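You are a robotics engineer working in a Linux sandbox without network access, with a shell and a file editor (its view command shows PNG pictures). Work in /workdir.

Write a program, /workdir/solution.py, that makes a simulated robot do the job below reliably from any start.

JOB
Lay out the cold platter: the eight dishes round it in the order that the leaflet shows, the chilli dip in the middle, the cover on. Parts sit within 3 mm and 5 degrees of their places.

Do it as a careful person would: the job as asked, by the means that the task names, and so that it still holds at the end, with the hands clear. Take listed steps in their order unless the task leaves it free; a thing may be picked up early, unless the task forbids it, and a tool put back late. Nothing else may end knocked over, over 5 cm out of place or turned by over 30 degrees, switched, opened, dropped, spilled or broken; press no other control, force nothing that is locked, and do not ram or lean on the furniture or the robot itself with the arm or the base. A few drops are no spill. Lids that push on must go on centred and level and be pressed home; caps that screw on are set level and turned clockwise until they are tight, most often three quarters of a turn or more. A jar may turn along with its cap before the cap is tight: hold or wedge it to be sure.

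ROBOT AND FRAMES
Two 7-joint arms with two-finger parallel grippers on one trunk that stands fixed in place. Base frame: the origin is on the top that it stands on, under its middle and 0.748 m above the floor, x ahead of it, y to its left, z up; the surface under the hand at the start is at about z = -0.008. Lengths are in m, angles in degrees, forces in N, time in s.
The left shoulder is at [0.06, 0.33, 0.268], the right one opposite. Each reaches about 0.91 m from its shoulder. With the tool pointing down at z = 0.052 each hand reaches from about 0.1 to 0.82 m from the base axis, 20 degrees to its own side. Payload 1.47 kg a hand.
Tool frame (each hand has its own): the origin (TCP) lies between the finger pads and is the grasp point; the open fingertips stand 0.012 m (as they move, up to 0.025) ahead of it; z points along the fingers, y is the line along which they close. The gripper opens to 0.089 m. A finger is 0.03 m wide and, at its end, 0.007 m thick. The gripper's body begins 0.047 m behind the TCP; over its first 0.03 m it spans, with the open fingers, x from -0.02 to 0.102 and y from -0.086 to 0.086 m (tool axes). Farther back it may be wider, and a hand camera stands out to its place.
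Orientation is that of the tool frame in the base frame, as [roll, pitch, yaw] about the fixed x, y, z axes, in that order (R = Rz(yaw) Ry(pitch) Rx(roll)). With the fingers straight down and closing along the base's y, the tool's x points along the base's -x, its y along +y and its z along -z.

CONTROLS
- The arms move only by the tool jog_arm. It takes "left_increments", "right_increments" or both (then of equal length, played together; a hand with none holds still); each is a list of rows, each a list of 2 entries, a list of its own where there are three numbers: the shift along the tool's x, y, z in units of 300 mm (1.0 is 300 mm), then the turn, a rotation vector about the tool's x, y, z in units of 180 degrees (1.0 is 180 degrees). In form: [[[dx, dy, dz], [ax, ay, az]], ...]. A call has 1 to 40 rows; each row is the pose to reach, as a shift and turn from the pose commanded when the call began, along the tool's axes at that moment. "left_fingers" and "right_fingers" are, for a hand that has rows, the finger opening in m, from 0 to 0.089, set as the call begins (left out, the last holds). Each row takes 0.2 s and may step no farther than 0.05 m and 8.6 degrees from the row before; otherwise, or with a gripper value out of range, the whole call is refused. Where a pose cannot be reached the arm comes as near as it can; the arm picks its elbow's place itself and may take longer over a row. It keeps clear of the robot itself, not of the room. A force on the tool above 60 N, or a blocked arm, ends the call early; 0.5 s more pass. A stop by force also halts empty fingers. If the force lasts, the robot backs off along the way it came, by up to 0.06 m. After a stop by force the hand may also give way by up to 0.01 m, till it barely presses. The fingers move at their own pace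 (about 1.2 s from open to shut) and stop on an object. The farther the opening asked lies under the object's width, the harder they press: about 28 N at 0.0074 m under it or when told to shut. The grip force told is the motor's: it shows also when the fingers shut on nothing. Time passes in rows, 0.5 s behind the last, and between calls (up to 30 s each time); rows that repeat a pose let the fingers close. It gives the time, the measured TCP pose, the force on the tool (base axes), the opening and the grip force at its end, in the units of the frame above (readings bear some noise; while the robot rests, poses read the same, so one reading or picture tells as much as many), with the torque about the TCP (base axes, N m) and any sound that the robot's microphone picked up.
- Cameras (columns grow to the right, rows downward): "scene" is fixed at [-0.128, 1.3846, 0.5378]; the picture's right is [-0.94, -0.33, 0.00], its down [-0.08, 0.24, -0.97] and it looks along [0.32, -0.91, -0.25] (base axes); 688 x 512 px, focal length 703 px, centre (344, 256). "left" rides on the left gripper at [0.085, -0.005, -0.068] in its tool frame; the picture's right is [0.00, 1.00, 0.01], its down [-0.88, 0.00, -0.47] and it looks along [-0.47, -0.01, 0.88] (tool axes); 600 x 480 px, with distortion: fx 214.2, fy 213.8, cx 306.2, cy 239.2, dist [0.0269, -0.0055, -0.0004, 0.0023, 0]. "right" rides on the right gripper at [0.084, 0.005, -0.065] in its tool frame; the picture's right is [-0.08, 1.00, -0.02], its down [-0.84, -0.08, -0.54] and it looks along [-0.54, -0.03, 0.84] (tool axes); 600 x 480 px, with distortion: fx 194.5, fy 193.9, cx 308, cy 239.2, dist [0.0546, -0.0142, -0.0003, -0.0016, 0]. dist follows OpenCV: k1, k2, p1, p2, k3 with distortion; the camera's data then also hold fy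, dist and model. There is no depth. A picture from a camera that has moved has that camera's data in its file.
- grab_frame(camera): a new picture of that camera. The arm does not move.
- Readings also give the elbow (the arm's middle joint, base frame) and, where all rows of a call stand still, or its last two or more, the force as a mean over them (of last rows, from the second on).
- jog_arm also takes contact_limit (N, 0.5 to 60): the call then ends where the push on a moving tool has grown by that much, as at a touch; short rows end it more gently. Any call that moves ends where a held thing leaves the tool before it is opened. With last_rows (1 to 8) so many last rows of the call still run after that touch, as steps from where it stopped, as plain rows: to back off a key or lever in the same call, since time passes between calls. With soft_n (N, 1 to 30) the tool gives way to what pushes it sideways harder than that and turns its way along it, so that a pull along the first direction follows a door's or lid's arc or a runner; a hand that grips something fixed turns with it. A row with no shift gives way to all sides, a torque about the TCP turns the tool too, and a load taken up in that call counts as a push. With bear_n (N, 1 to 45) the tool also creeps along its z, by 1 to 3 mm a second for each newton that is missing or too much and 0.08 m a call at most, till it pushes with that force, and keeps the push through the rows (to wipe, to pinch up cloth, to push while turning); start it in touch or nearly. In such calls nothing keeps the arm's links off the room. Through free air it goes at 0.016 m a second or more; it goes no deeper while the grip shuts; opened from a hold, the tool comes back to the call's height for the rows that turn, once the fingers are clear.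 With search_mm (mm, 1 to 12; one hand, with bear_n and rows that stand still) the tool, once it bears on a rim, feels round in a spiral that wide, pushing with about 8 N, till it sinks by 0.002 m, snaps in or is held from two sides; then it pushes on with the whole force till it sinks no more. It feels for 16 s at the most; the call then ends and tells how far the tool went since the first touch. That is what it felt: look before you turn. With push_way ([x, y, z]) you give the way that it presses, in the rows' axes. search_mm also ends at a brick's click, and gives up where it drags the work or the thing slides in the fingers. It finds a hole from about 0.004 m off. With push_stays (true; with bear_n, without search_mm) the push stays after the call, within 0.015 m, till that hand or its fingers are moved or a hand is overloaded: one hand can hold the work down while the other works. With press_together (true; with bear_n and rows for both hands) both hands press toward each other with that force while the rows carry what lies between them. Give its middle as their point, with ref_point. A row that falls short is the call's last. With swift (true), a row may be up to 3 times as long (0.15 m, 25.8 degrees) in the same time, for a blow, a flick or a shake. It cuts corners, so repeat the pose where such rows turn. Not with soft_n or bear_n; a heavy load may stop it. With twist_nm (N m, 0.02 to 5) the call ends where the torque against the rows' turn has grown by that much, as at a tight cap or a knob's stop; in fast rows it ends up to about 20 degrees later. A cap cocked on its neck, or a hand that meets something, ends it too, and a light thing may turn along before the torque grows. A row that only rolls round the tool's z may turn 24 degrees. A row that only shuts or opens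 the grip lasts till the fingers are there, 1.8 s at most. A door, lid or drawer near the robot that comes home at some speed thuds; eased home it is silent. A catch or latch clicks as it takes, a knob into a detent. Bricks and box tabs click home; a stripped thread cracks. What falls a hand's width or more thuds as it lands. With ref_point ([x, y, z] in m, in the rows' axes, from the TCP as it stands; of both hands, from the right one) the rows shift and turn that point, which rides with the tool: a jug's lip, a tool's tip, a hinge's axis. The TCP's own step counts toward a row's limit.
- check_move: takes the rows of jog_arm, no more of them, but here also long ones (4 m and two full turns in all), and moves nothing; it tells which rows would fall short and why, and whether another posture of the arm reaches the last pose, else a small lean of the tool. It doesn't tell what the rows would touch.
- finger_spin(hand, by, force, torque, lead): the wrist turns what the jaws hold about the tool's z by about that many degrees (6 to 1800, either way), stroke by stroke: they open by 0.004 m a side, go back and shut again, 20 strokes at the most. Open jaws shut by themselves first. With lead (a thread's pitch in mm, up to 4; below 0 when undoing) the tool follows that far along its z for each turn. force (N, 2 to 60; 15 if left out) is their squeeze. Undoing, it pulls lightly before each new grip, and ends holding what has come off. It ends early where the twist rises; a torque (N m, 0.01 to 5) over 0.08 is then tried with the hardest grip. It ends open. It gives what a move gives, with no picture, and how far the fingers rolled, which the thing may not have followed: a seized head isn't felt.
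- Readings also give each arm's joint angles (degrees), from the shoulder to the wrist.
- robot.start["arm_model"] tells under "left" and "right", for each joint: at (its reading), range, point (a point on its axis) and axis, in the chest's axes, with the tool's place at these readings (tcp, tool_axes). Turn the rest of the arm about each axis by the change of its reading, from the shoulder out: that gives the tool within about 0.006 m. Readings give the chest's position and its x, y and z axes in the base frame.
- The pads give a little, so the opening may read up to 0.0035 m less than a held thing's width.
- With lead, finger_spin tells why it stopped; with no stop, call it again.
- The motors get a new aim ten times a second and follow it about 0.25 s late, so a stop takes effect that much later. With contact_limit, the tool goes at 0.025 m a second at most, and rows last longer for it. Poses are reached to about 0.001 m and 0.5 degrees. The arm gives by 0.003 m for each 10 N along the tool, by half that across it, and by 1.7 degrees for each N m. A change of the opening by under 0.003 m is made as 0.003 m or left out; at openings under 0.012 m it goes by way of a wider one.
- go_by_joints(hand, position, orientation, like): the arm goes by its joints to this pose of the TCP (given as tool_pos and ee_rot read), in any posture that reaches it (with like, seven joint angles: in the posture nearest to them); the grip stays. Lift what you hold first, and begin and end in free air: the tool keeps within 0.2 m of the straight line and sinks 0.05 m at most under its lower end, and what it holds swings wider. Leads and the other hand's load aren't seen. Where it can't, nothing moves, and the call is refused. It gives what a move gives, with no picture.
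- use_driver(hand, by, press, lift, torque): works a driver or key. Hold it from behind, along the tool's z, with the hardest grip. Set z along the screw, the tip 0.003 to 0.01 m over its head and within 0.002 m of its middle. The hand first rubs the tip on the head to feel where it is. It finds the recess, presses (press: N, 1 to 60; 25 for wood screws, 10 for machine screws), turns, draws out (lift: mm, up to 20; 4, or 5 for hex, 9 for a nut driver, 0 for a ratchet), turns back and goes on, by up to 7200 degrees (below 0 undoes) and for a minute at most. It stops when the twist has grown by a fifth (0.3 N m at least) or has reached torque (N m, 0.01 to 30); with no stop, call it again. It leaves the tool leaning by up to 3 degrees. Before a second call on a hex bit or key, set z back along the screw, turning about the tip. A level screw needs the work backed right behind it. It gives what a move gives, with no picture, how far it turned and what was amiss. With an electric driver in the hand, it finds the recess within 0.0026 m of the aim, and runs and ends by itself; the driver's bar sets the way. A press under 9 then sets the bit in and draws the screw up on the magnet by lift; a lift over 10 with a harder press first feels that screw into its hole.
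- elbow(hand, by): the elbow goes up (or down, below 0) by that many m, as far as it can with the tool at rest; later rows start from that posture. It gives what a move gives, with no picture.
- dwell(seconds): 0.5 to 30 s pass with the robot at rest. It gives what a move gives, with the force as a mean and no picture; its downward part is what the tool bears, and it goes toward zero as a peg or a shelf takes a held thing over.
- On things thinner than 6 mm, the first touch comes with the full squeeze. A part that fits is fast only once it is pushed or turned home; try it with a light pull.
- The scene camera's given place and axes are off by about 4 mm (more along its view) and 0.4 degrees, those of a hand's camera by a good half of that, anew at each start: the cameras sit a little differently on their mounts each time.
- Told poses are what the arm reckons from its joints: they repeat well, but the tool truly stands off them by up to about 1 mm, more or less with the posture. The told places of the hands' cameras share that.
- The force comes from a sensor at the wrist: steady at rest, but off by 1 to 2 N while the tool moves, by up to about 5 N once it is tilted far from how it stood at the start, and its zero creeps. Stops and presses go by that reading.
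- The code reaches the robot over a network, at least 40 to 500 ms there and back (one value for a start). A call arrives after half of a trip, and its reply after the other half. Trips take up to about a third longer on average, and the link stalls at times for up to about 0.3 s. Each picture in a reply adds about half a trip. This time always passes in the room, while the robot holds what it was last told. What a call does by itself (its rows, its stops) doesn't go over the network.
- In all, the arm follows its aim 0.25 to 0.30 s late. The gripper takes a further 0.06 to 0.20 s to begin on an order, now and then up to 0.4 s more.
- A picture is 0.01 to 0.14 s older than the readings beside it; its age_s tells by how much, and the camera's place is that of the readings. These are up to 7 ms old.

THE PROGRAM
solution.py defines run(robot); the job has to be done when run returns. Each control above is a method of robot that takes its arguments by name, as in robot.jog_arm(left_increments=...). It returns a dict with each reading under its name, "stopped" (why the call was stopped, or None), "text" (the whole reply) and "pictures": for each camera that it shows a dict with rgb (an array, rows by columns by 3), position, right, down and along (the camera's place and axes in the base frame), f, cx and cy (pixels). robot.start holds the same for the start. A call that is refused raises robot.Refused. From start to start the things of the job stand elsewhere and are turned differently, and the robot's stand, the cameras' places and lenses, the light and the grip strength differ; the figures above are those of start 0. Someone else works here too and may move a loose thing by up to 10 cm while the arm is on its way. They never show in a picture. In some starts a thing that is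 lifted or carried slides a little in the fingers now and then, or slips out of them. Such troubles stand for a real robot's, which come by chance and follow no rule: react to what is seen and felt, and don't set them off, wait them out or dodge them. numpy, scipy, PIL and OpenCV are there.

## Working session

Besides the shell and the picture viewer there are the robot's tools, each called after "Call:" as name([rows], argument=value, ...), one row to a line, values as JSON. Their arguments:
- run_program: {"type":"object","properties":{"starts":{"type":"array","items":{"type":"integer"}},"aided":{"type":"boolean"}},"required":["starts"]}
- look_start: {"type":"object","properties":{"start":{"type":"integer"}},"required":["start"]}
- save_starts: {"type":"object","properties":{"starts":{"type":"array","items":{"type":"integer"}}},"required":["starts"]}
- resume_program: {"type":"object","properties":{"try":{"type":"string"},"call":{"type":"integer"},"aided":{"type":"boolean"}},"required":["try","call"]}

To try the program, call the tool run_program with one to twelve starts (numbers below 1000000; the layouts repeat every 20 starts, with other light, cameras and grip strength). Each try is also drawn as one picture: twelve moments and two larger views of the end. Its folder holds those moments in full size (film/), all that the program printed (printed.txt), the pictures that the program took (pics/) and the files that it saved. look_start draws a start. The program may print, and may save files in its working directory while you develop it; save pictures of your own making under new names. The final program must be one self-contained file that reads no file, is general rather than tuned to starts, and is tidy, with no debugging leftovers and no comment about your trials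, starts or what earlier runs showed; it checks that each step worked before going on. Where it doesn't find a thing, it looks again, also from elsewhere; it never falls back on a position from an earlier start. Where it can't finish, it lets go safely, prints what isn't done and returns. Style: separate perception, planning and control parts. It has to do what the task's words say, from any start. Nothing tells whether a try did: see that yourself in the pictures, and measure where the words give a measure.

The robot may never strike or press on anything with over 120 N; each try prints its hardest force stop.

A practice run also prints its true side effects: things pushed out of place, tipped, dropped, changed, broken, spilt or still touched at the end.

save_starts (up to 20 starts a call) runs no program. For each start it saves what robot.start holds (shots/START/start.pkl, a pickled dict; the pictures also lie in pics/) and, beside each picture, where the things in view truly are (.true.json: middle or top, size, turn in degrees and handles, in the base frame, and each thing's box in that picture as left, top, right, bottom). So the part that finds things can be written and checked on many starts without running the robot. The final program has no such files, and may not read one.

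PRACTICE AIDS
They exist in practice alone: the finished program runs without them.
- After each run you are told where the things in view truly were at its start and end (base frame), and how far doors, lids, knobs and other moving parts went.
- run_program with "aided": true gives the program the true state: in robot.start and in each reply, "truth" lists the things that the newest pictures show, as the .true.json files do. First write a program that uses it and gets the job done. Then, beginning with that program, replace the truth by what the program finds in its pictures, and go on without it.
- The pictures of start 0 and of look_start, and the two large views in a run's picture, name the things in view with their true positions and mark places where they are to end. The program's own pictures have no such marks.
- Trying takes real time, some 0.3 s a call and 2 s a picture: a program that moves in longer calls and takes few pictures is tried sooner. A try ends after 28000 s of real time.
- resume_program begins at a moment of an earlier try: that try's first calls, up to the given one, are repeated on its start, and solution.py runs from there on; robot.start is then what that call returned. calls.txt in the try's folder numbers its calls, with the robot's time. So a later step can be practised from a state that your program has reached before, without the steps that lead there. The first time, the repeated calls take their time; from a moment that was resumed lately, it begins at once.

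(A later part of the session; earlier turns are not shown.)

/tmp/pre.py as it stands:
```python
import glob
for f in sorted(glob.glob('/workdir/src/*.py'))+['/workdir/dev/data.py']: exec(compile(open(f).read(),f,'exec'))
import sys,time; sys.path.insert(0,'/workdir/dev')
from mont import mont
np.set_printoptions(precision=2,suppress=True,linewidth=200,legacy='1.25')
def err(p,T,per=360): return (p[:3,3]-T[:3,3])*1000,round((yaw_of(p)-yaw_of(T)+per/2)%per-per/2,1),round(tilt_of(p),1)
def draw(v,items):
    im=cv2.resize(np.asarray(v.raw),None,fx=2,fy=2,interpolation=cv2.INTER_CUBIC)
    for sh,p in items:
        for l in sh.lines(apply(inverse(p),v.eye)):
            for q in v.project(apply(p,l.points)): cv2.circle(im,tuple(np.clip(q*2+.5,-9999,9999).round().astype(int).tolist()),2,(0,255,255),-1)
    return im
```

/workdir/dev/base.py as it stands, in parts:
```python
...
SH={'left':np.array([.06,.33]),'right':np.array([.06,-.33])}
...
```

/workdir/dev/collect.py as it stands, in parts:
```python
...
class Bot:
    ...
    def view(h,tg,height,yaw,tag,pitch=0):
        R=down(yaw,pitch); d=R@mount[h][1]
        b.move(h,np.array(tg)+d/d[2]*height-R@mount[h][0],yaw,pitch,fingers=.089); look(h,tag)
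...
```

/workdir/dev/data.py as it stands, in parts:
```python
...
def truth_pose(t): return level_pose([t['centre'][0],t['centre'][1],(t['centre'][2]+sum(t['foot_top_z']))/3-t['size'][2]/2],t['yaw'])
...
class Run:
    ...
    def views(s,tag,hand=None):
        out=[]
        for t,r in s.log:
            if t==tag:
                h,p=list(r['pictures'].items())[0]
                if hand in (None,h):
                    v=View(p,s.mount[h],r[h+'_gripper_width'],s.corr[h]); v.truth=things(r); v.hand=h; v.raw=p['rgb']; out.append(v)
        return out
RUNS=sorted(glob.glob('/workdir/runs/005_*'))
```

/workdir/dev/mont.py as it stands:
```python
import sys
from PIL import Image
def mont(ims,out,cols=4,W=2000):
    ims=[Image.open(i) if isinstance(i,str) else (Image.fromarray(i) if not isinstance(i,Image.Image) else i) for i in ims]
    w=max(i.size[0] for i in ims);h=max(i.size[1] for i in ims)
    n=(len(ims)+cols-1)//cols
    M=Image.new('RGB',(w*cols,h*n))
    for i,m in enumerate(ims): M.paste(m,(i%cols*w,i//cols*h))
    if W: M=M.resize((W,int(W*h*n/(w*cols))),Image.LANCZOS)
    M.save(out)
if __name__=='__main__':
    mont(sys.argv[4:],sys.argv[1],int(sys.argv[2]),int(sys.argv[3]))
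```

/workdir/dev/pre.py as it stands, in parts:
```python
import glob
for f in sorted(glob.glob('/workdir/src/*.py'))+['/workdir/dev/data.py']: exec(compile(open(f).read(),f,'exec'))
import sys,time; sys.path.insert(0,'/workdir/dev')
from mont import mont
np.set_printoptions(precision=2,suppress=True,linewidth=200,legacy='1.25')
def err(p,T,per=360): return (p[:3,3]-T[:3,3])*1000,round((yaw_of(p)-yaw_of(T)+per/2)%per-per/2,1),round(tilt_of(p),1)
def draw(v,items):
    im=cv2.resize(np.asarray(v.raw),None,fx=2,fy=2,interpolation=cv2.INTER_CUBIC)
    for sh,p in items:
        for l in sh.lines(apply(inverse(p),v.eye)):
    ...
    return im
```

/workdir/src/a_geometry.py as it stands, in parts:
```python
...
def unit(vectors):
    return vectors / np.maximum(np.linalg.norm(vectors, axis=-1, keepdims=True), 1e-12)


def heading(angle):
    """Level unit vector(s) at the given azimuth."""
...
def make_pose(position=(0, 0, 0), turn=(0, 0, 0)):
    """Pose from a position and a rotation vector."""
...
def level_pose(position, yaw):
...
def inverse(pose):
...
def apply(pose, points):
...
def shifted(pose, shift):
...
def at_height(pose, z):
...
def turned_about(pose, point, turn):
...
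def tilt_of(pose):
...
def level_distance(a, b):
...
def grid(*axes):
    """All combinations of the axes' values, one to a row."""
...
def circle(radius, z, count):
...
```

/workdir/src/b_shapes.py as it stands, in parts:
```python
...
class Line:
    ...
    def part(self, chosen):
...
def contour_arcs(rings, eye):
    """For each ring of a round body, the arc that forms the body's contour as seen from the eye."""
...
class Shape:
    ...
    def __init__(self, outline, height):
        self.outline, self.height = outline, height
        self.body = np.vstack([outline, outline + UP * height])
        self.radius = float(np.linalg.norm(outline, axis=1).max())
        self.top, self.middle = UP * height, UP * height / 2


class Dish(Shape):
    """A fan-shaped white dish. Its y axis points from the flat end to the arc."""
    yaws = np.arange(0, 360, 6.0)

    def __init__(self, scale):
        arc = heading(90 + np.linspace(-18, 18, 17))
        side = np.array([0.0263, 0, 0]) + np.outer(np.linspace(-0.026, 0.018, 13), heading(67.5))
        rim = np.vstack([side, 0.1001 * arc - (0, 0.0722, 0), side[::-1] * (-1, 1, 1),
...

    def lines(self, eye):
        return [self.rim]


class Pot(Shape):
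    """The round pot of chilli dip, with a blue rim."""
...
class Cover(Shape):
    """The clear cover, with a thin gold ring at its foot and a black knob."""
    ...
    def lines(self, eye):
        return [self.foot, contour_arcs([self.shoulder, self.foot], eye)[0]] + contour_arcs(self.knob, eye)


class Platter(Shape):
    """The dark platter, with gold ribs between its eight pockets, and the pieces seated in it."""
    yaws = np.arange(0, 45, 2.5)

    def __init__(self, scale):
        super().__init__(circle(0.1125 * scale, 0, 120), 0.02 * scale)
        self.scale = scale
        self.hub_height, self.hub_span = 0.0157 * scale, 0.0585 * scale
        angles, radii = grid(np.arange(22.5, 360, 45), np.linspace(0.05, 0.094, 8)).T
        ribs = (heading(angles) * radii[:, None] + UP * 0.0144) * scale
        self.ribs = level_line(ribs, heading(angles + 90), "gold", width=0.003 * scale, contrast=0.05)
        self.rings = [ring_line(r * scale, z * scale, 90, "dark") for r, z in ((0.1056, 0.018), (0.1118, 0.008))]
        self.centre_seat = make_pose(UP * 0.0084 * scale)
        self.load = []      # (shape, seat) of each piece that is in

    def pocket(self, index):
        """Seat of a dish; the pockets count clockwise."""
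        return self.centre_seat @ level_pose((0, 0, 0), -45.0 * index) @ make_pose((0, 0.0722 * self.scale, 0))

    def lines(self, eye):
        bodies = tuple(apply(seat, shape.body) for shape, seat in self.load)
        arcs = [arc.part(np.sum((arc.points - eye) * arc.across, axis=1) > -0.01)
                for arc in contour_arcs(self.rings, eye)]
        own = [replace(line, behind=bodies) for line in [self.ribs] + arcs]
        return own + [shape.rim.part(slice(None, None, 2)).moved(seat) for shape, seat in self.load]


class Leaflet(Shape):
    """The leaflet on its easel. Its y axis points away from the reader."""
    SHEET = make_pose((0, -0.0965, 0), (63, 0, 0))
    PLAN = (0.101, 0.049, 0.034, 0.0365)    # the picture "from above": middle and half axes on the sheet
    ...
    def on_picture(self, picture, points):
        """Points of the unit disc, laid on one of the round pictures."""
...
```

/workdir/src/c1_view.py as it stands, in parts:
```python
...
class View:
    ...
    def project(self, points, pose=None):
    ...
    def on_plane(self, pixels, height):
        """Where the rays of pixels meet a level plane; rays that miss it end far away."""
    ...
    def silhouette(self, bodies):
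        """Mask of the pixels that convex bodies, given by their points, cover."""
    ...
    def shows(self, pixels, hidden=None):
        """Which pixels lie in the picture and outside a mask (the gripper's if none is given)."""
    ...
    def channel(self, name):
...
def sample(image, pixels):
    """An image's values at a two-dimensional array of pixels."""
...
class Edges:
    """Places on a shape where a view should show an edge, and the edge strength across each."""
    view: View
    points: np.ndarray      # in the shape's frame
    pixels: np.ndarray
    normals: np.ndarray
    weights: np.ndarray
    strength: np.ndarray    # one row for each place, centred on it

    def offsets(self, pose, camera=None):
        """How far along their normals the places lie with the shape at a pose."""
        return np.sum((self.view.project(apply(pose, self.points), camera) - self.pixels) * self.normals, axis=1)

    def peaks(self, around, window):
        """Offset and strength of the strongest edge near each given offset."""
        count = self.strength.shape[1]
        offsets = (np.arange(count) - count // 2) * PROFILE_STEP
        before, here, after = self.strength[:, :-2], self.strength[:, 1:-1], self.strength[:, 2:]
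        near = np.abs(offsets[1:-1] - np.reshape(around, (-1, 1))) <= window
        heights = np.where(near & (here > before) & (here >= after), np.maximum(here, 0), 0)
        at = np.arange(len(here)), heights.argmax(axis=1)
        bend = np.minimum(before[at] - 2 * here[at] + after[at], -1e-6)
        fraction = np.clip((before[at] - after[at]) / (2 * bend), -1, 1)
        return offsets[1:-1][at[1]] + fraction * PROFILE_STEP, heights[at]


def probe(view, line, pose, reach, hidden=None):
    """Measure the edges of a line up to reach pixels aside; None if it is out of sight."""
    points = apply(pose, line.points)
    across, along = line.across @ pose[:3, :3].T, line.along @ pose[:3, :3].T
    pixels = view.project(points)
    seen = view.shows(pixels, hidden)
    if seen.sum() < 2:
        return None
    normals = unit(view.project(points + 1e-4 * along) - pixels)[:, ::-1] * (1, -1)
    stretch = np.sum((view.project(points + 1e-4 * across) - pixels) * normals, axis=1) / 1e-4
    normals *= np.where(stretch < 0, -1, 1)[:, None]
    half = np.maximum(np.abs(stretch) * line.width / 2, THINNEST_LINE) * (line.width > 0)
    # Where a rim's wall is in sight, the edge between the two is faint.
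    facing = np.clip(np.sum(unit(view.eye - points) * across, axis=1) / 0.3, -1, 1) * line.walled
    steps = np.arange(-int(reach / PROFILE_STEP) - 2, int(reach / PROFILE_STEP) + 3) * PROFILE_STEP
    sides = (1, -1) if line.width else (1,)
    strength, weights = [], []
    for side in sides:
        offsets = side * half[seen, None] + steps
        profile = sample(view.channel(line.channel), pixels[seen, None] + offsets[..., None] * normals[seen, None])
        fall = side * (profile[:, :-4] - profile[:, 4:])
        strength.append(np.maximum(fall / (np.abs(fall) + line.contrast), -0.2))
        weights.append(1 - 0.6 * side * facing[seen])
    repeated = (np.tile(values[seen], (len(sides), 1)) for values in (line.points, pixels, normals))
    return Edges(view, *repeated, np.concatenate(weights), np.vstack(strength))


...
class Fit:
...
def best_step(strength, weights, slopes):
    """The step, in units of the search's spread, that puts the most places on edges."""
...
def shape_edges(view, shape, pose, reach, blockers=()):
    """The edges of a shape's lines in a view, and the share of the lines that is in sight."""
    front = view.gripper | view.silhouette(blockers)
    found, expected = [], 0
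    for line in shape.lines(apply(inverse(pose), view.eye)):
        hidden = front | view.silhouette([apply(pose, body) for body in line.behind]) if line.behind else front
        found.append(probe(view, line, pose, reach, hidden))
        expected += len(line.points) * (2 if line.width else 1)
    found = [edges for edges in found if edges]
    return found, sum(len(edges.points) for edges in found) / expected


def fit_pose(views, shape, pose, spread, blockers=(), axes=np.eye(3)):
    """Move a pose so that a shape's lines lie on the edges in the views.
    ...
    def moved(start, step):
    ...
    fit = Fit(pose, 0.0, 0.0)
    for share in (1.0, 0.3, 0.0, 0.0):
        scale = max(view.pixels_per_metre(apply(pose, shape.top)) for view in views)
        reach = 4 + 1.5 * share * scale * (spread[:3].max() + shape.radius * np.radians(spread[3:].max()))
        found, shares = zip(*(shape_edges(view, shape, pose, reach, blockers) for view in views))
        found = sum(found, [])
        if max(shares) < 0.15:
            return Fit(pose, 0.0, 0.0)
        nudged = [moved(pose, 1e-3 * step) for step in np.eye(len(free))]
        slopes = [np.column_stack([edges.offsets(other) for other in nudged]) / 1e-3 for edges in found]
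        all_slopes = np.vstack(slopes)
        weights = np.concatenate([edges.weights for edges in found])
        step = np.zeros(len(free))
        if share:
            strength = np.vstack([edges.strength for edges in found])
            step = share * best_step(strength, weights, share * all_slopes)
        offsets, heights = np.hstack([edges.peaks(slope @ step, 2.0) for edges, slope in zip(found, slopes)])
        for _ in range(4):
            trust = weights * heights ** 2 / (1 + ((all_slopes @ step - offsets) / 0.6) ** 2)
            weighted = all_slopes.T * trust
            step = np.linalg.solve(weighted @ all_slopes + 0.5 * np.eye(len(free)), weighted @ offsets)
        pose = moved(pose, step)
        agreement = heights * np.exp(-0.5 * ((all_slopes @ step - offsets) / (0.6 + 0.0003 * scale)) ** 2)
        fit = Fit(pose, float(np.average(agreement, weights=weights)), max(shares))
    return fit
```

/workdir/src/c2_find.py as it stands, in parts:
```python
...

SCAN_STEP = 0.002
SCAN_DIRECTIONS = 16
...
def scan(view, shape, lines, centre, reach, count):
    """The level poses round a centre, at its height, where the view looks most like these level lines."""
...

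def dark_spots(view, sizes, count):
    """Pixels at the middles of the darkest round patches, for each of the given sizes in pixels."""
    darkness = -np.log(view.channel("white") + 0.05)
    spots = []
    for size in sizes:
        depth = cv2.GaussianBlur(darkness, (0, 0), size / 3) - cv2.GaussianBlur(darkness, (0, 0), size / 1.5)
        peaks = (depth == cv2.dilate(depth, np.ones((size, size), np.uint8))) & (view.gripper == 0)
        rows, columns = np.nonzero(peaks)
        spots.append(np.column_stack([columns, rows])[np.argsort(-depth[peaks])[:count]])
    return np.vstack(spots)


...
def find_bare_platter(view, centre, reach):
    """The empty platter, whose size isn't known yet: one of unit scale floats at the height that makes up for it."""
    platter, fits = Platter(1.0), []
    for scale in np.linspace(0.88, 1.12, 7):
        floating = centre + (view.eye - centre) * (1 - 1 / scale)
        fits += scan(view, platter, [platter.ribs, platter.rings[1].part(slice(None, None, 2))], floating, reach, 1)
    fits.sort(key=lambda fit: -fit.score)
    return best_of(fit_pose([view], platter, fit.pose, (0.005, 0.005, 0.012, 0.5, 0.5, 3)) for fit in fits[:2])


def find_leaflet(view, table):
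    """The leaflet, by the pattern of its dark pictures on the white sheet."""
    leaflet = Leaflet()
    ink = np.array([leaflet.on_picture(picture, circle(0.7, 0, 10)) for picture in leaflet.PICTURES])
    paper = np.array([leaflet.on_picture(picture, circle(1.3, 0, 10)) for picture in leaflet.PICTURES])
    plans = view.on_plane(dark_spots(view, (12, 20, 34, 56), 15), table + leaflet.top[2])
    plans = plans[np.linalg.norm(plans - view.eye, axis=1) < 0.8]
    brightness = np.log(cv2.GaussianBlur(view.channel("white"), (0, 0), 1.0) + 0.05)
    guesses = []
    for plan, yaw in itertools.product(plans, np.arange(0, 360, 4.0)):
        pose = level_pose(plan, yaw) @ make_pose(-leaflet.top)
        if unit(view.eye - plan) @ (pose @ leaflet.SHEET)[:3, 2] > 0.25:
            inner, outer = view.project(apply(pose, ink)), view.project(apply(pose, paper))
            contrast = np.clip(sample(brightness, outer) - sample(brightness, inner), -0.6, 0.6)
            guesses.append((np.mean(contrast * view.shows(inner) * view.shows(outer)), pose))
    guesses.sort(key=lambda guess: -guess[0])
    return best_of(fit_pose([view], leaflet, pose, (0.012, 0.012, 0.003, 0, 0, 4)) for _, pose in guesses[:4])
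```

```bash
cd /workdir && cat > /tmp/a.py <<'E'
exec(open('/workdir/dev/pre.py').read())
N=['roast pork','cucumber','tofu','carrot','black fungus','pickled radish','peanut','red cabbage']
D=[];LF=[]
for d in RUNS:
    R=Run(d); dish=Dish(R.scale); pot=Pot(R.scale); cov=Cover(R.scale)
    for v in R.views('tray'):
        t=time.time(); c=v.on_plane([[300,160]],R.table+.004)[0]
        g=scan(v,dish,[dish.rim],c,.24,12)
        F=[fit_pose([v],dish,x.pose,(.003,.003,.005,2,2,5)) for x in g]
        good=[];bad=[];E=[];C={}
        for x,f in zip(g,F):
            n=min(N,key=lambda n:level_distance(truth_pose(v.truth[n+' dish']),f.pose) if n+' dish' in v.truth else 9)
            e=err(f.pose,truth_pose(v.truth[n+' dish']))
            if np.abs(e[0]).max()<8 and abs(e[1])<5:
                good.append((x.score,f.score)); E.append([*e[0],*e[1:]])
                C[n]=(sample(v.rgb,v.project(apply(f.pose,dish.food))[None])[0],np.median(sample(v.rgb,v.project(apply(f.pose,dish.rim.points))[None])[0],0))
            else: bad.append((x.score,f.score))
        D.append(C)
        g=scan(v,pot,[pot.rim],c,.24,2); F=[fit_pose([v],pot,x.pose,(.003,.003,.005,2,2,0)) for x in g]
        print(R.name,len(good),np.min(good,0),np.max(bad,0),np.mean(E,0)[2].round(1),np.abs(E).max(0).round(1),'pot',np.round([x.score for x in g+F],2),err(F[0].pose,truth_pose(v.truth['chilli dip pot']))[::2])
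    v=R.views('leaflet')[0]; f=find_leaflet(v,R.table); L=Leaflet()
    a,r=grid(np.linspace(-12,12,7),np.linspace(.52,.8,7)).T
    LF.append([sample(v.rgb,v.project(apply(f.pose,L.on_picture(L.PLAN,heading(90-45*k+a)*r[:,None])))[None])[0]/np.median(sample(v.rgb,v.project(apply(f.pose,L.on_picture(L.PLAN,circle(1.25,0,30))))[None])[0],0) for k in range(8)])
pickle.dump((D,LF),open('/tmp/col.pkl','wb'))
im=np.array([[np.median(C[n][0],0)/C[n][1] if n in C else [0,0,1] for C in D]+[[1,1,1]]+[np.median(l[k],0) for l in LF] for k,n in enumerate(N)])
cv2.imwrite('/tmp/m.png',cv2.resize(np.clip(im[...,::-1]*220,0,255),None,fx=30,fy=30,interpolation=0))
E
python3 /tmp/a.py
```

```text
start0 8 [0.62 0.61] [0.58 0.45] -0.2 [1.1 1.7 1.4 0.9 1.1] pot [0.82 0.24 0.71 0.12] (array([-0.67, -0.12,  2.31]), 1.1)
start0 8 [0.64 0.76] [0.58 0.49] -0.2 [1.  2.  1.2 0.9 1.1] pot [0.79 0.28 0.67 0.13] (array([ 0.58, -0.25,  2.66]), 1.1)
start0 8 [0.64 0.73] [0.6  0.48] -0.5 [1.5 1.3 1.  0.9 1.7] pot [0.84 0.26 0.76 0.19] (array([0.26, 0.99, 1.58]), 0.6)
start12 7 [0.81 0.77] [0.56 0.42] -0.1 [1.6 1.3 1.1 0.5 0.9] pot [0.79 0.42 0.71 0.18] (array([-0.76, -1.86,  2.56]), 1.3)
start12 7 [0.81 0.74] [0.56 0.4 ] -0.1 [1.4 1.3 1.5 0.7 1. ] pot [0.84 0.45 0.76 0.18] (array([ 0.44, -1.06,  1.79]), 1.3)
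start12 7 [0.81 0.79] [0.55 0.41] -0.3 [1.  1.  1.1 0.8 1.5] pot [0.85 0.43 0.77 0.2 ] (array([0.38, 0.54, 2.13]), 1.4)
start18 8 [0.72 0.63] [0.48 0.31] 0.9 [2.1 1.4 2.6 0.9 2.8] pot [0.65 0.45 0.44 0.16] (array([1.19, 0.79, 2.08]), 1.4)
start18 8 [0.48 0.54] [0.48 0.28] -0.6 [2.3 3.4 2.6 1.1 1.9] pot [0.71 0.33 0.38 0.11] (array([-2.29,  2.79, -7.55]), 1.2)
start18 8 [0.55 0.57] [0.54 0.36] 0.4 [2.4 2.4 2.3 1.3 2. ] pot [0.72 0.37 0.4  0.16] (array([-2.28, -2.85, -8.16]), 1.8)
start2 8 [0.78 0.72] [0.61 0.36] 0.8 [1.4 1.4 1.8 0.5 1.1] pot [0.8  0.53 0.67 0.24] (array([-0.6 , -1.39,  0.83]), 0.9)
start2 8 [0.74 0.71] [0.59 0.53] 0.5 [1.7 1.3 1.7 1.1 2. ] pot [0.8  0.54 0.74 0.25] (array([-0.19, -1.09,  2.65]), 0.7)
start2 8 [0.62 0.6 ] [0.53 0.39] 1.7 [1.5 0.9 4.  0.5 1.1] pot [0.84 0.51 0.73 0.28] (array([0.05, 0.33, 1.97]), 0.8)
start4 8 [0.74 0.69] [0.59 0.45] -0.8 [1.  1.9 1.8 0.6 1.2] pot [0.82 0.43 0.72 0.21] (array([0.23, 0.  , 0.83]), 1.6)
start4 8 [0.82 0.75] [0.56 0.47] -0.6 [0.8 2.3 1.3 0.4 0.9] pot [0.85 0.39 0.74 0.25] (array([0.84, 1.47, 0.02]), 1.1)
start4 8 [0.76 0.73] [0.53 0.43] -0.6 [0.9 1.8 0.9 0.8 1. ] pot [0.81 0.32 0.7  0.21] (array([0.15, 2.08, 0.76]), 1.0)
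start5 8 [0.71 0.71] [0.47 0.4 ] -0.4 [0.9 1.5 1.1 0.7 1.1] pot [0.71 0.41 0.54 0.2 ] (array([-0.23, -0.53, -1.33]), 1.1)
start5 8 [0.77 0.72] [0.51 0.46] -0.4 [0.8 0.9 1.  0.5 0.8] pot [0.72 0.43 0.58 0.22] (array([-0.28, -0.27,  0.55]), 0.3)
start5 8 [0.8  0.76] [0.54 0.34] -0.5 [0.7 1.  1.5 0.6 0.7] pot [0.76 0.37 0.61 0.18] (array([-0.21, -0.06, -0.31]), 0.7)
start6 8 [0.54 0.73] [0.58 0.35] 0.7 [1.4 1.  2.1 0.5 1.2] pot [0.84 0.43 0.74 0.2 ] (array([ 0.86, -2.43,  3.54]), 2.1)
start6 8 [0.55 0.8 ] [0.54 0.37] 0.6 [1.1 1.  1.7 0.4 1.3] pot [0.86 0.42 0.74 0.18] (array([ 0.69, -0.57,  2.62]), 0.2)
start6 7 [0.84 0.81] [0.52 0.38] 0.8 [1.4 0.9 2.4 0.5 1. ] pot [0.87 0.45 0.73 0.25] (array([0.15, 0.29, 2.62]), 0.2)
start9 8 [0.75 0.63] [0.49 0.39] 0.9 [0.9 1.2 2.5 0.5 1.8] pot [0.77 0.27 0.59 0.13] (array([-0.44, -0.46,  2.18]), 0.9)
start9 8 [0.75 0.62] [0.52 0.3 ] 1.5 [1.5 1.2 2.9 0.9 2.2] pot [0.75 0.38 0.61 0.14] (array([-0.47,  0.65,  2.19]), 0.6)
start9 8 [0.56 0.54] [0.48 0.39] 0.6 [2.1 3.5 2.1 0.6 1.4] pot [0.78 0.39 0.57 0.13] (array([-0.62,  0.27,  2.03]), 0.5)[ WARN:0@9.662] global loadsave.cpp:1063 imwrite_ Unsupported depth image for selected encoder is fallbacked to CV_8U.
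```

View /tmp/m.png

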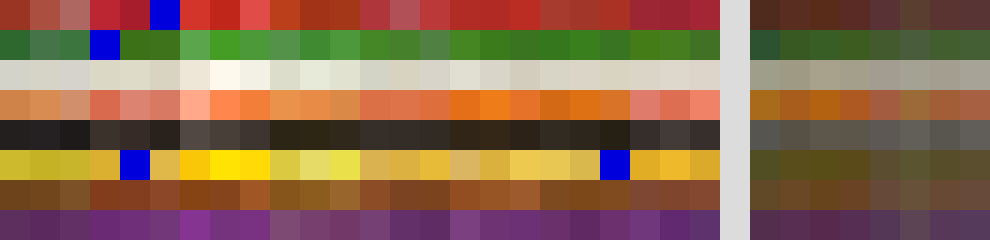

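```bash
cd /workdir && cat > /tmp/a.py <<'E'
exec(open('/workdir/dev/pre.py').read())
ims=[]
for d in [RUNS[2],RUNS[6],RUNS[5]]:
    R=Run(d); pot=Pot(R.scale)
    near=lambda tag:[v for v in R.views(tag) if 'chilli dip pot' in v.truth and level_distance(v.tool,truth_pose(v.truth['chilli dip pot']))<.012][:1]
    for v in (R.views('tray')[1:2]+near('hover')+near('carry')+near('placed')+R.views('tray'))[:4]:
        T=truth_pose(v.truth['chilli dip pot'])
        f=fit_pose([v],pot,T,(.003,.003,.005,2,2,0)); print(R.name,round(f.score,2),err(f.pose,T)[::2])
        p=v.project(apply(T,pot.body)); c=(p.min(0)+p.max(0))/2; k=350/max((p.max(0)-p.min(0)))
        A=np.array([[k,0,200-k*c[0]],[0,k,200-k*c[1]]]); im=cv2.warpAffine(np.asarray(v.raw),A,(400,400),flags=cv2.INTER_CUBIC)
        for q in v.project(apply(f.pose,pot.rim.points[::2])): cv2.circle(im,tuple((A@[*q,1]).round().astype(int)),1,(0,255,0),-1)
        ims.append(im)
mont(ims,'/tmp/m.png',4,1600)
E
python3 /tmp/a.py
```

```text
start18 0.39 (array([-2.37,  2.48, -8.47]), 1.6)
start18 0.75 (array([0.6 , 0.35, 0.43]), 0.4)
start18 0.65 (array([-0.34, -0.9 , -0.56]), 0.7)
start18 0.76 (array([0.6 , 0.31, 0.18]), 0.2)
start6 0.74 (array([ 0.59, -0.57,  2.54]), 0.2)
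start6 0.8 (array([ 0.64, -0.73,  2.44]), 0.1)
start6 0.74 (array([-0.2 ,  0.17,  1.53]), 0.8)
start6 0.78 (array([ 0.72, -0.86,  2.48]), 0.3)
start5 0.59 (array([-0.25, -0.29,  0.59]), 0.4)
start5 0.7 (array([-0.26, -0.66, -0.58]), 0.2)
start5 0.55 (array([-0.21, -0.39, -1.43]), 0.9)
start5 0.59 (array([-0.25, -0.29,  0.59]), 0.4)
```

View /tmp/m.png

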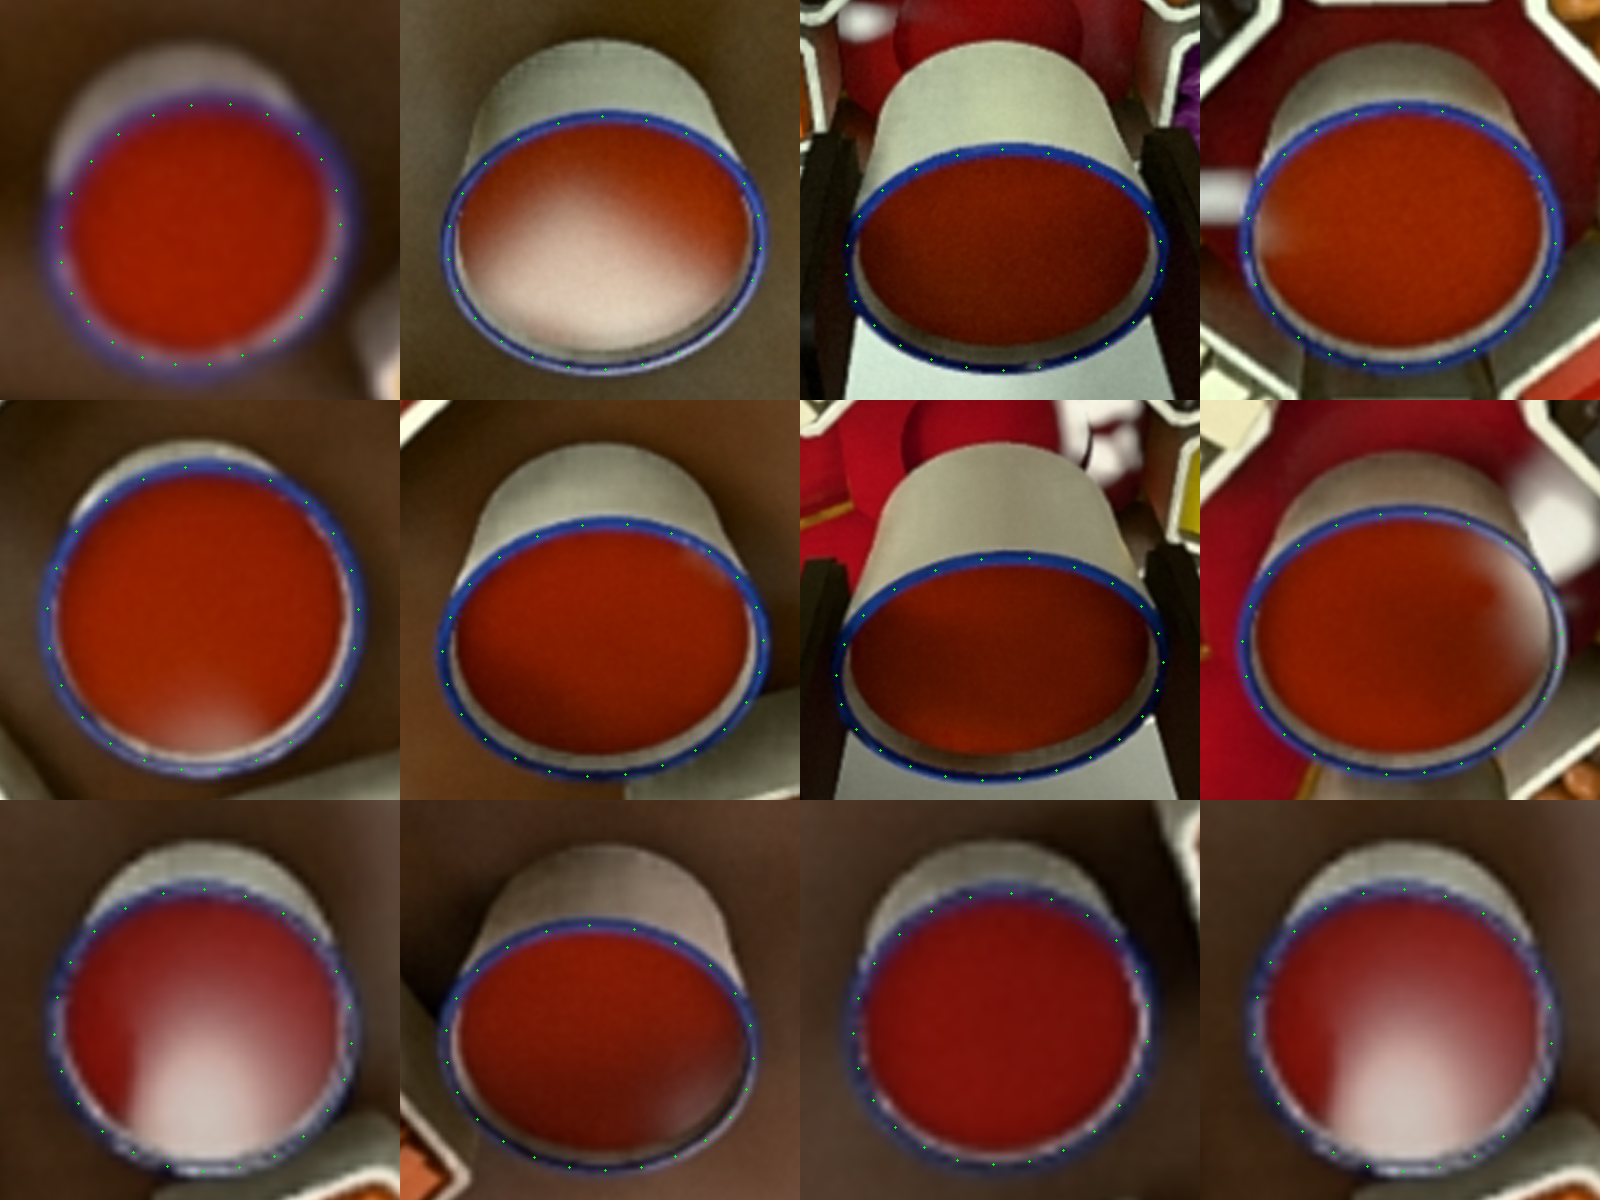

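```bash
cd /workdir && python3 - <<'E'
s=open('/workdir/src/c1_view.py').read()
s=s.replace('''    weights: np.ndarray
    strength''','''    sides: np.ndarray       # which edge of a stripe each place is; 0 on a border
    weights: np.ndarray
    strength''')
s=s.replace('''    return Edges(view, *repeated, np.concatenate(weights), np.vstack(strength))''','''    return Edges(view, *repeated, np.repeat(sides, seen.sum()) * (line.width > 0), np.concatenate(weights),
                 np.vstack(strength))''')
a=s.index('        nudged = ['); b=s.index('        agreement =')
s=s[:a]+'''        # A step's last entry is the width that blur adds to the stripes.
        nudged = [moved(pose, 1e-3 * step) for step in np.eye(len(free))]
        slopes = [np.column_stack([edges.offsets(other) / 1e-3 for other in nudged] + [0.3 * edges.sides])
                  for edges in found]
        all_slopes = np.vstack(slopes)
        weights = np.concatenate([edges.weights for edges in found])
        step = np.zeros(len(free) + 1)
        if share:
            strength = np.vstack([edges.strength for edges in found])
            step[:-1] = share * best_step(strength, weights, share * all_slopes[:, :-1])
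        offsets, heights = np.hstack([edges.peaks(slope @ step, 2.0) for edges, slope in zip(found, slopes)])
        for tolerance in (1.5, 0.9, 0.6, 0.6):
            trust = weights * heights ** 2 / (1 + ((all_slopes @ step - offsets) / tolerance) ** 2)
            weighted = all_slopes.T * trust
            step = np.linalg.solve(weighted @ all_slopes + 0.5 * np.eye(len(step)), weighted @ offsets)
        pose = moved(pose, step[:-1])
'''+s[b:]
s=s.replace("/ expected\n","/ max(expected, 1)\n")
open('/workdir/src/c1_view.py','w').write(s)

s=open('/workdir/src/c2_find.py').read()
a=s.index('SCAN_STEP'); b=s.index('def dark_spots')
s=s[:a]+'''SCAN_STEP = 0.002       # between the places that a scan tries
SCAN_LAYER = 0.004      # between the planes that it looks at
SCAN_DIRECTIONS = 16


def line_responses(view, line, plane, hidden, slack):
    """For each direction, a map of how much a level plane's points look like the line running that way."""
    pixels = view.project(plane)
    image, shown = sample(view.channel(line.channel), pixels), view.shows(pixels, hidden)
    falls = []
    for x, y, _ in circle((line.width / 2 + 0.002) / (SCAN_STEP / 2), 0, SCAN_DIRECTIONS):
        beside = cv2.warpAffine(image, np.array([[1, 0, -y], [0, 1, -x]]), image.shape, borderMode=cv2.BORDER_REPLICATE)
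        falls.append((image - beside) / (np.abs(image - beside) + line.contrast) * shown)
    if line.width:
        falls = [(fall + falls[index - SCAN_DIRECTIONS // 2]) / 2 for index, fall in enumerate(falls)]
    kernel = np.ones((2 * slack + 1, 2 * slack + 1), np.uint8)
    return [(100 * cv2.dilate(fall, kernel)[::2, ::2]).astype(np.int16) for fall in falls]


def scan(view, shape, poses, reach, count, blockers=(), slack=1):
    """Slide each of the poses, which lie at one place, over the table; give those that suit the view best."""
    centre = apply(poses[0], shape.middle)
    margin, size = int(shape.radius / SCAN_STEP) + 8, 2 * int(reach / SCAN_STEP) + 1
    axis = (np.arange(2 * (size + 2 * margin)) / 2 - margin - size // 2) * SCAN_STEP
    plane = grid(axis + centre[0], axis + centre[1], [0]).reshape(len(axis), len(axis), 3)
    ray = (centre - view.eye) / (centre - view.eye)[2]
    first_layer, responses = apply(poses[0], shape.top)[2], {}
    best, chosen = np.zeros((size, size), np.float32), np.zeros((size, size), int)
    for index, pose in enumerate(poses):
        total, places = np.zeros((size, size), np.int16), 1
        for line in shape.scan_lines(apply(inverse(pose), view.eye)):
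            line = line.moved(pose)
            layers = ((line.points[:, 2] - first_layer) / SCAN_LAYER).round() * SCAN_LAYER + first_layer
            flat = line.points + np.outer(layers - line.points[:, 2], ray) - centre
            along = line.along - np.outer(line.along[:, 2], ray)
            directions = ((np.arctan2(-along[:, 0], along[:, 1])) * SCAN_DIRECTIONS / (2 * np.pi)).round().astype(int)
            cells = (flat[:, :2] / SCAN_STEP).round().astype(int).clip(-margin, margin) + margin
            for (x, y), layer, direction in zip(cells.tolist(), layers.tolist(), directions.tolist()):
                kind = line.channel, line.width, layer
                if kind not in responses:
                    hidden = view.gripper | view.silhouette(blockers)
                    responses[kind] = line_responses(view, line, plane + UP * layer, hidden, slack)
                total += responses[kind][direction][x:x + size, y:y + size]
            places += len(cells)
        scores = total * np.float32(0.01 / places)
        chosen[scores > best] = index
        np.maximum(best, scores, out=best)
    fits = []
    for _ in range(count):
        x, y = np.unravel_index(best.argmax(), best.shape)
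        slide = np.array([x - size // 2, y - size // 2, 0]) * SCAN_STEP
        fits.append(Fit(shifted(poses[chosen[x, y]], slide), float(best[x, y]), 1.0))
        cv2.circle(best, (int(y), int(x)), 7, -1.0, -1)
    return fits


'''+s[b:]
s=s.replace('''        fits += scan(view, platter, [platter.ribs, platter.rings[1].part(slice(None, None, 2))], floating, reach, 1)''','''        fits += scan(view, platter, [level_pose(floating, yaw) for yaw in platter.yaws], reach, 1)''')
a=s.index('    plans = view.on_plane'); b=s.index('            inner, outer')
s=s[:a]+'''    spots = view.on_plane(dark_spots(view, (12, 20, 34, 56), 15), table + leaflet.top[2])
    spots = spots[np.linalg.norm(spots - view.eye, axis=1) < 0.8]
    brightness = np.log(cv2.GaussianBlur(view.channel("white"), (0, 0), 1.0) + 0.05)
    guesses = []
    for spot, yaw, picture in itertools.product(spots, np.arange(0, 360, 4.0), ink[:2].mean(axis=1)):
        pose = level_pose(spot, yaw) @ make_pose(-picture)
        if unit(view.eye - spot) @ (pose @ leaflet.SHEET)[:3, 2] > 0.25:
'''+s[b:]
open('/workdir/src/c2_find.py','w').write(s)

s=open('/workdir/src/b_shapes.py').read()
s=s.replace('''        self.top, self.middle = UP * height, UP * height / 2
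''','''        self.top, self.middle = UP * height, UP * height / 2

    def lines(self, eye):
        """The lines that an eye, given in the shape's frame, can see."""
        return [self.rim] if unit(eye - self.top)[2] > 0.2 else []

    def scan_lines(self, eye):
        """Fewer lines, and only such as stay in place when the eye moves."""
        return [line.part(slice(None, None, 2)) for line in self.lines(eye)]
''')
s=s.replace('''
    def lines(self, eye):
        return [self.rim]
''','')
s=s.replace('''+ contour_arcs(self.knob, eye)
''','''+ contour_arcs(self.knob, eye)

    def scan_lines(self, eye):
        return [self.foot, self.knob[0]]
''')
s=s.replace('''for shape, seat in self.load]

''','''for shape, seat in self.load]

    def scan_lines(self, eye):
        return super().scan_lines(UP)

''').replace("np.arange(0, 45, 2.5)","np.arange(-22.5, 22.5, 2.5)")
open('/workdir/src/b_shapes.py','w').write(s)
E
cat > /tmp/a.py <<'E'
exec(open('/workdir/dev/pre.py').read())
N=[n+' dish' for n in ['roast pork','cucumber','tofu','carrot','black fungus','pickled radish','peanut','red cabbage']]+['chilli dip pot','platter cover']
rs=np.random.default_rng(1)
for d in RUNS:
    R=Run(d); SH=dict(zip(N,[Dish(R.scale)]*8+[Pot(R.scale),Cover(R.scale)])); PL=Platter(R.scale)
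    for tag in ('hover','carry','placed'):
        A=[];B=[];C='';S=[]
        for v in R.views(tag):
            n=min((n for n in N if n in v.truth),key=lambda n:np.linalg.norm(apply(truth_pose(v.truth[n]),SH[n].top)-v.tool[:3,3])); T=truth_pose(v.truth[n]); sh=SH[n]
            if v.truth[n]['tilt']>3: continue
            f=fit_pose([v],sh,shifted(T,rs.uniform(-.005,.005,3)),(.008,.008,.006,5,5,5*(n in N[:8])))
            e=(apply(f.pose,sh.top)-apply(T,sh.top))*1000
            if n==N[9]: C+=f' cover {f.score:.2f} {e} {tilt_of(f.pose):.1f}'
            else: A.append([f.score,f.seen,*e,err(f.pose,T)[1],tilt_of(f.pose)])
            if tag!='hover' and 'lacquer platter' in v.truth:
                P=at_height(truth_pose(v.truth['lacquer platter']),R.table)
                PL.load=[(SH[m],PL.pocket(k) if k<8 else PL.centre_seat) for k,m in enumerate(N[:9]) if m!=n and m in v.truth and level_distance(truth_pose(v.truth[m]),P)<.08]
                bl=[apply(f.pose,sh.body)] if n!=N[9] else []
                g=fit_pose([v],PL,shifted(P,rs.uniform(-.004,.004,3)*(1,1,0)),(.006,.006,.0007,0,0,2),bl); e=err(g.pose,P)
                B.append([g.score,g.seen,*e[0],e[1]])
                if tag=='carry' and len(B)%3==1:
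                    t=time.time(); G=scan(v,PL,[shifted(P,(.07,.06,0))@level_pose((0,0,0),y) for y in PL.yaws],.13,3,bl)
                    G=[fit_pose([v],PL,x.pose,(.006,.006,.0007,0,0,2),bl) for x in G]
                    S.append((max([x.score for x in G if level_distance(x.pose,P)<.004]+[0]),max([x.score for x in G if level_distance(x.pose,P)>.004]+[0])))
        A=np.array(A);B=np.array(B)
        print(R.name,tag,A.min(0)[:2],np.abs(A).max(0)[2:].round(1),*(('| P',B.min(0)[:2],np.abs(B).max(0)[2:].round(1)) if len(B) else ()),C,*((np.min(S,0)[0].round(2),np.max(S,0)[1].round(2)) if S else ()))
E
python3 /tmp/a.py
```

```text
start0 hover [0.7 1. ] [0.9 0.8 2.1 0.8 0.8]  cover 0.64 [ 0.77 -1.14  0.01] 0.7
start0 carry [0.45 0.62] [1.7 2.  4.8 1.6 2. ] | P [0.56 0.41] [1.1 1.5 2.4 0.8]  cover 0.63 [ 1.42 -0.33  0.28] 0.8 0.58 0.27
start0 placed [0.7 1. ] [0.6 0.9 2.7 0.6 0.6] | P [0.6  0.55] [0.8 1.1 2.5 0.8]  cover 0.41 [ 0.41 -0.11  0.7 ] 0.1
start12 hover [0.75 1.  ] [1.  1.  2.1 0.5 0.4]  cover 0.67 [ 1.04 -0.74 -0.75] 0.1
start12 carry [0.53 0.62] [0.9 1.5 2.  0.9 1.8] | P [0.58 0.32] [1.3 0.7 1.8 0.5]  cover 0.66 [-0.18 -0.04 -1.03] 0.5 0.68 0.23
start12 placed [0.74 1.  ] [1.2 1.4 2.3 0.5 0.5] | P [0.65 0.47] [1.4 0.8 1.8 0.4]  cover 0.46 [ 0.47 -0.09 -0.71] 1.2
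start18 hover [0.78 1.  ] [0.8 1.  1.5 0.5 0.4]  cover 0.69 [ 0.77 -0.41  0.34] 0.3
start18 carry [0.42 0.6 ] [3.9 7.9 9.9 4.1 4.6] | P [0.61 0.46] [0.9 0.6 1.6 0.5]  cover 0.64 [ 0.85  0.2  -0.26] 0.6 0.67 0.2
start18 placed [0.71 1.  ] [0.7 0.9 1.5 0.3 0.8] | P [0.61 0.55] [0.9 0.6 1.3 0.5]  cover 0.46 [ 0.85  0.21 -0.07] 0.3
start2 hover [0.8 1. ] [1.1 1.2 1.  0.7 0.4]  cover 0.71 [-0.38  0.43  0.62] 0.4
start2 carry [0.38 0.64] [13.1  8.6  6.4  2.4  2.5] | P [0.62 0.43] [1.1 0.6 1.3 0.4]  cover 0.65 [-0.65  0.36 -0.24] 0.1 0.67 0.3
start2 placed [0.68 1.  ] [1.1 0.6 0.9 0.5 0.5] | P [0.66 0.55] [1.1 0.6 1.7 0.5]  cover 0.47 [ 0.69 -0.06  0.82] 0.4
start4 hover [0.75 1.  ] [1.2 1.6 0.9 0.7 0.5]  cover 0.71 [ 0.46  0.6  -0.53] 0.3
start4 carry [0.45 0.64] [4.8 1.3 6.2 3.9 5.8] | P [0.57 0.39] [1.5 1.3 1.5 0.4]  cover 0.59 [ 1.07  0.15 -1.25] 0.2 0.56 0.29
start4 placed [0.75 1.  ] [1.5 1.4 1.  0.5 0.6] | P [0.62 0.49] [1.6 1.3 1.3 0.4]  cover 0.50 [ 0.3   0.93 -0.33] 0.2
start5 hover [0.69 0.82] [0.8 1.6 2.2 0.6 0.4]  cover 0.68 [-0.1  -0.46 -1.13] 0.3
start5 carry [0.48 0.58] [11.6  7.8 13.8  2.3  3.7] | P [0.62 0.49] [1.2 1.1 2.1 0.2]  cover 0.65 [ 0.28  1.08 -1.26] 0.8 0.62 0.24
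start5 placed [0.68 1.  ] [1.1 1.  2.5 0.4 0.9] | P [0. 0.] [2.  2.8 1.9 0.2]  cover 0.65 [ 0.78 -0.59  0.73] 0.1 cover 0.61 [-0.92 -1.49 -1.29] 0.2 cover 0.69 [-2.06 -0.94 -1.2 ] 0.2 cover 0.48 [ 0.27 -0.11 -0.85] 0.3
start6 hover [0.79 1.  ] [1.1 1.3 2.5 0.8 0.3]  cover 0.72 [ 0.16  0.43 -0.55] 0.2
start6 carry [0. 0.] [2.3 8.  6.5 2.6 4. ] | P [0.62 0.45] [0.6 0.6 1.4 0.5]  cover 0.61 [ 0.06  0.21 -0.47] 0.4 0.64 0.25
start6 placed [0.78 1.  ] [1.6 1.2 2.6 0.8 0.7] | P [0.6  0.55] [2.8 2.  1.7 0.5]  cover 0.68 [ 0.24  0.8  -0.31] 0.1 cover 0.47 [ 0.18  0.62 -0.64] 0.3
start9 hover [0.69 1.  ] [1.  0.7 1.6 0.4 0.3]  cover 0.69 [ 0.15 -0.67  0.56] 0.3
start9 carry [0.5  0.64] [4.5 0.8 5.9 3.  4.1] | P [0.61 0.41] [0.9 1.  1.6 0.4]  cover 0.67 [-0.83 -0.93  0.99] 0.6 0.61 0.21
start9 placed [0.65 1.  ] [8.6 2.4 5.8 3.2 9.5] | P [0.61 0.47] [0.8 0.9 1.1 0.3]  cover 0.42 [-0.19  0.01  0.8 ] 0.5
```

```bash
cd /workdir && cat > /tmp/b.py <<'E'
exec(open('/workdir/dev/pre.py').read())
N=[n+' dish' for n in ['roast pork','cucumber','tofu','carrot','black fungus','pickled radish','peanut','red cabbage']]+['chilli dip pot','platter cover']
rs=np.random.default_rng(1); O=[]
for d in RUNS:
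    R=Run(d); SH=dict(zip(N,[Dish(R.scale)]*8+[Pot(R.scale),Cover(R.scale)]))
    for v in R.views('carry'):
        n=min((n for n in N if n in v.truth),key=lambda n:np.linalg.norm(apply(truth_pose(v.truth[n]),SH[n].top)-v.tool[:3,3])); T=truth_pose(v.truth[n]); sh=SH[n]
        if n==N[9] or v.truth[n]['tilt']>2 or np.linalg.norm(apply(T,sh.top)-v.tool[:3,3])>.025: continue
        o=[]
        for k in range(3):
            T0=turned_about(shifted(T,v.tool[:3,:3]@(rs.uniform(-1,1,3)*(.01,.001,.006))),v.tool[:3,3],v.tool[:3,1]*rs.uniform(-7,7))
            f=fit_pose([v],sh,T0,(.011,.0015,.007,1,8,2*(n in N[:8])),axes=v.tool[:3,:3])
            e=(f.pose[:3,3]-T[:3,3])@v.tool[:3,:3]*1000
            o.append((np.abs(e).max(),R.name,n,e,f,v,sh))
        O.append(max(o,key=lambda x:x[0]))
O.sort(key=lambda x:-x[0]); print(np.round([o[0] for o in O],1)); print(np.round([o[4].score for o in O],2))
for o in O[:6]: print(o[1:4],round(o[4].score,2),tilt_of(o[4].pose))
mont([draw(o[5],[(o[6],o[4].pose)])[240:800,260:960] for o in O[:6]],'/tmp/m.png',3,1800)
E
python3 /tmp/b.py
```

```text
[16.3 15.7 14.7 13.6 11.2 10.7  9.9  6.6  5.7  5.6  5.6  4.9  4.9  4.9  3.9  3.7  3.   2.9  2.8  2.2  2.   2.   2.   1.7  1.7  1.6  1.6  1.5  1.5  1.4  1.4  1.4  1.3  1.3  1.3  1.3  1.3  1.2  1.2
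  1.2  1.1  1.1  1.1  1.1  1.   1.   1.   1.   0.9  0.9  0.8  0.8  0.8  0.7  0.7  0.7  0.5  0.5  0.5  0.4]
[0.41 0.45 0.41 0.42 0.43 0.54 0.47 0.49 0.52 0.52 0.46 0.52 0.4  0.5  0.45 0.51 0.6  0.66 0.56 0.52 0.69 0.57 0.63 0.55 0.5  0.75 0.74 0.76 0.8  0.74 0.76 0.77 0.79 0.71 0.67 0.53 0.73 0.76 0.75
 0.55 0.75 0.69 0.72 0.82 0.66 0.5  0.78 0.69 0.65 0.64 0.69 0.68 0.74 0.78 0.7  0.57 0.7  0.58 0.57 0.67]
('start5', 'roast pork dish', array([-14.46,  -0.28,  16.35])) 0.41 0.741945988062918
('start2', 'carrot dish', array([-15.7 ,   0.53,  13.37])) 0.45 3.1916817116375458
('start5', 'cucumber dish', array([-13.04,  -0.54,  14.67])) 0.41 2.0144894388425634
('start12', 'red cabbage dish', array([-5.99, -1.43, 13.56])) 0.42 4.783760071819371
('start9', 'pickled radish dish', array([-9.15, -0.81, 11.21])) 0.43 0.3641355948705139
('start18', 'red cabbage dish', array([10.67,  0.3 , -8.21])) 0.54 4.690945665959246
```

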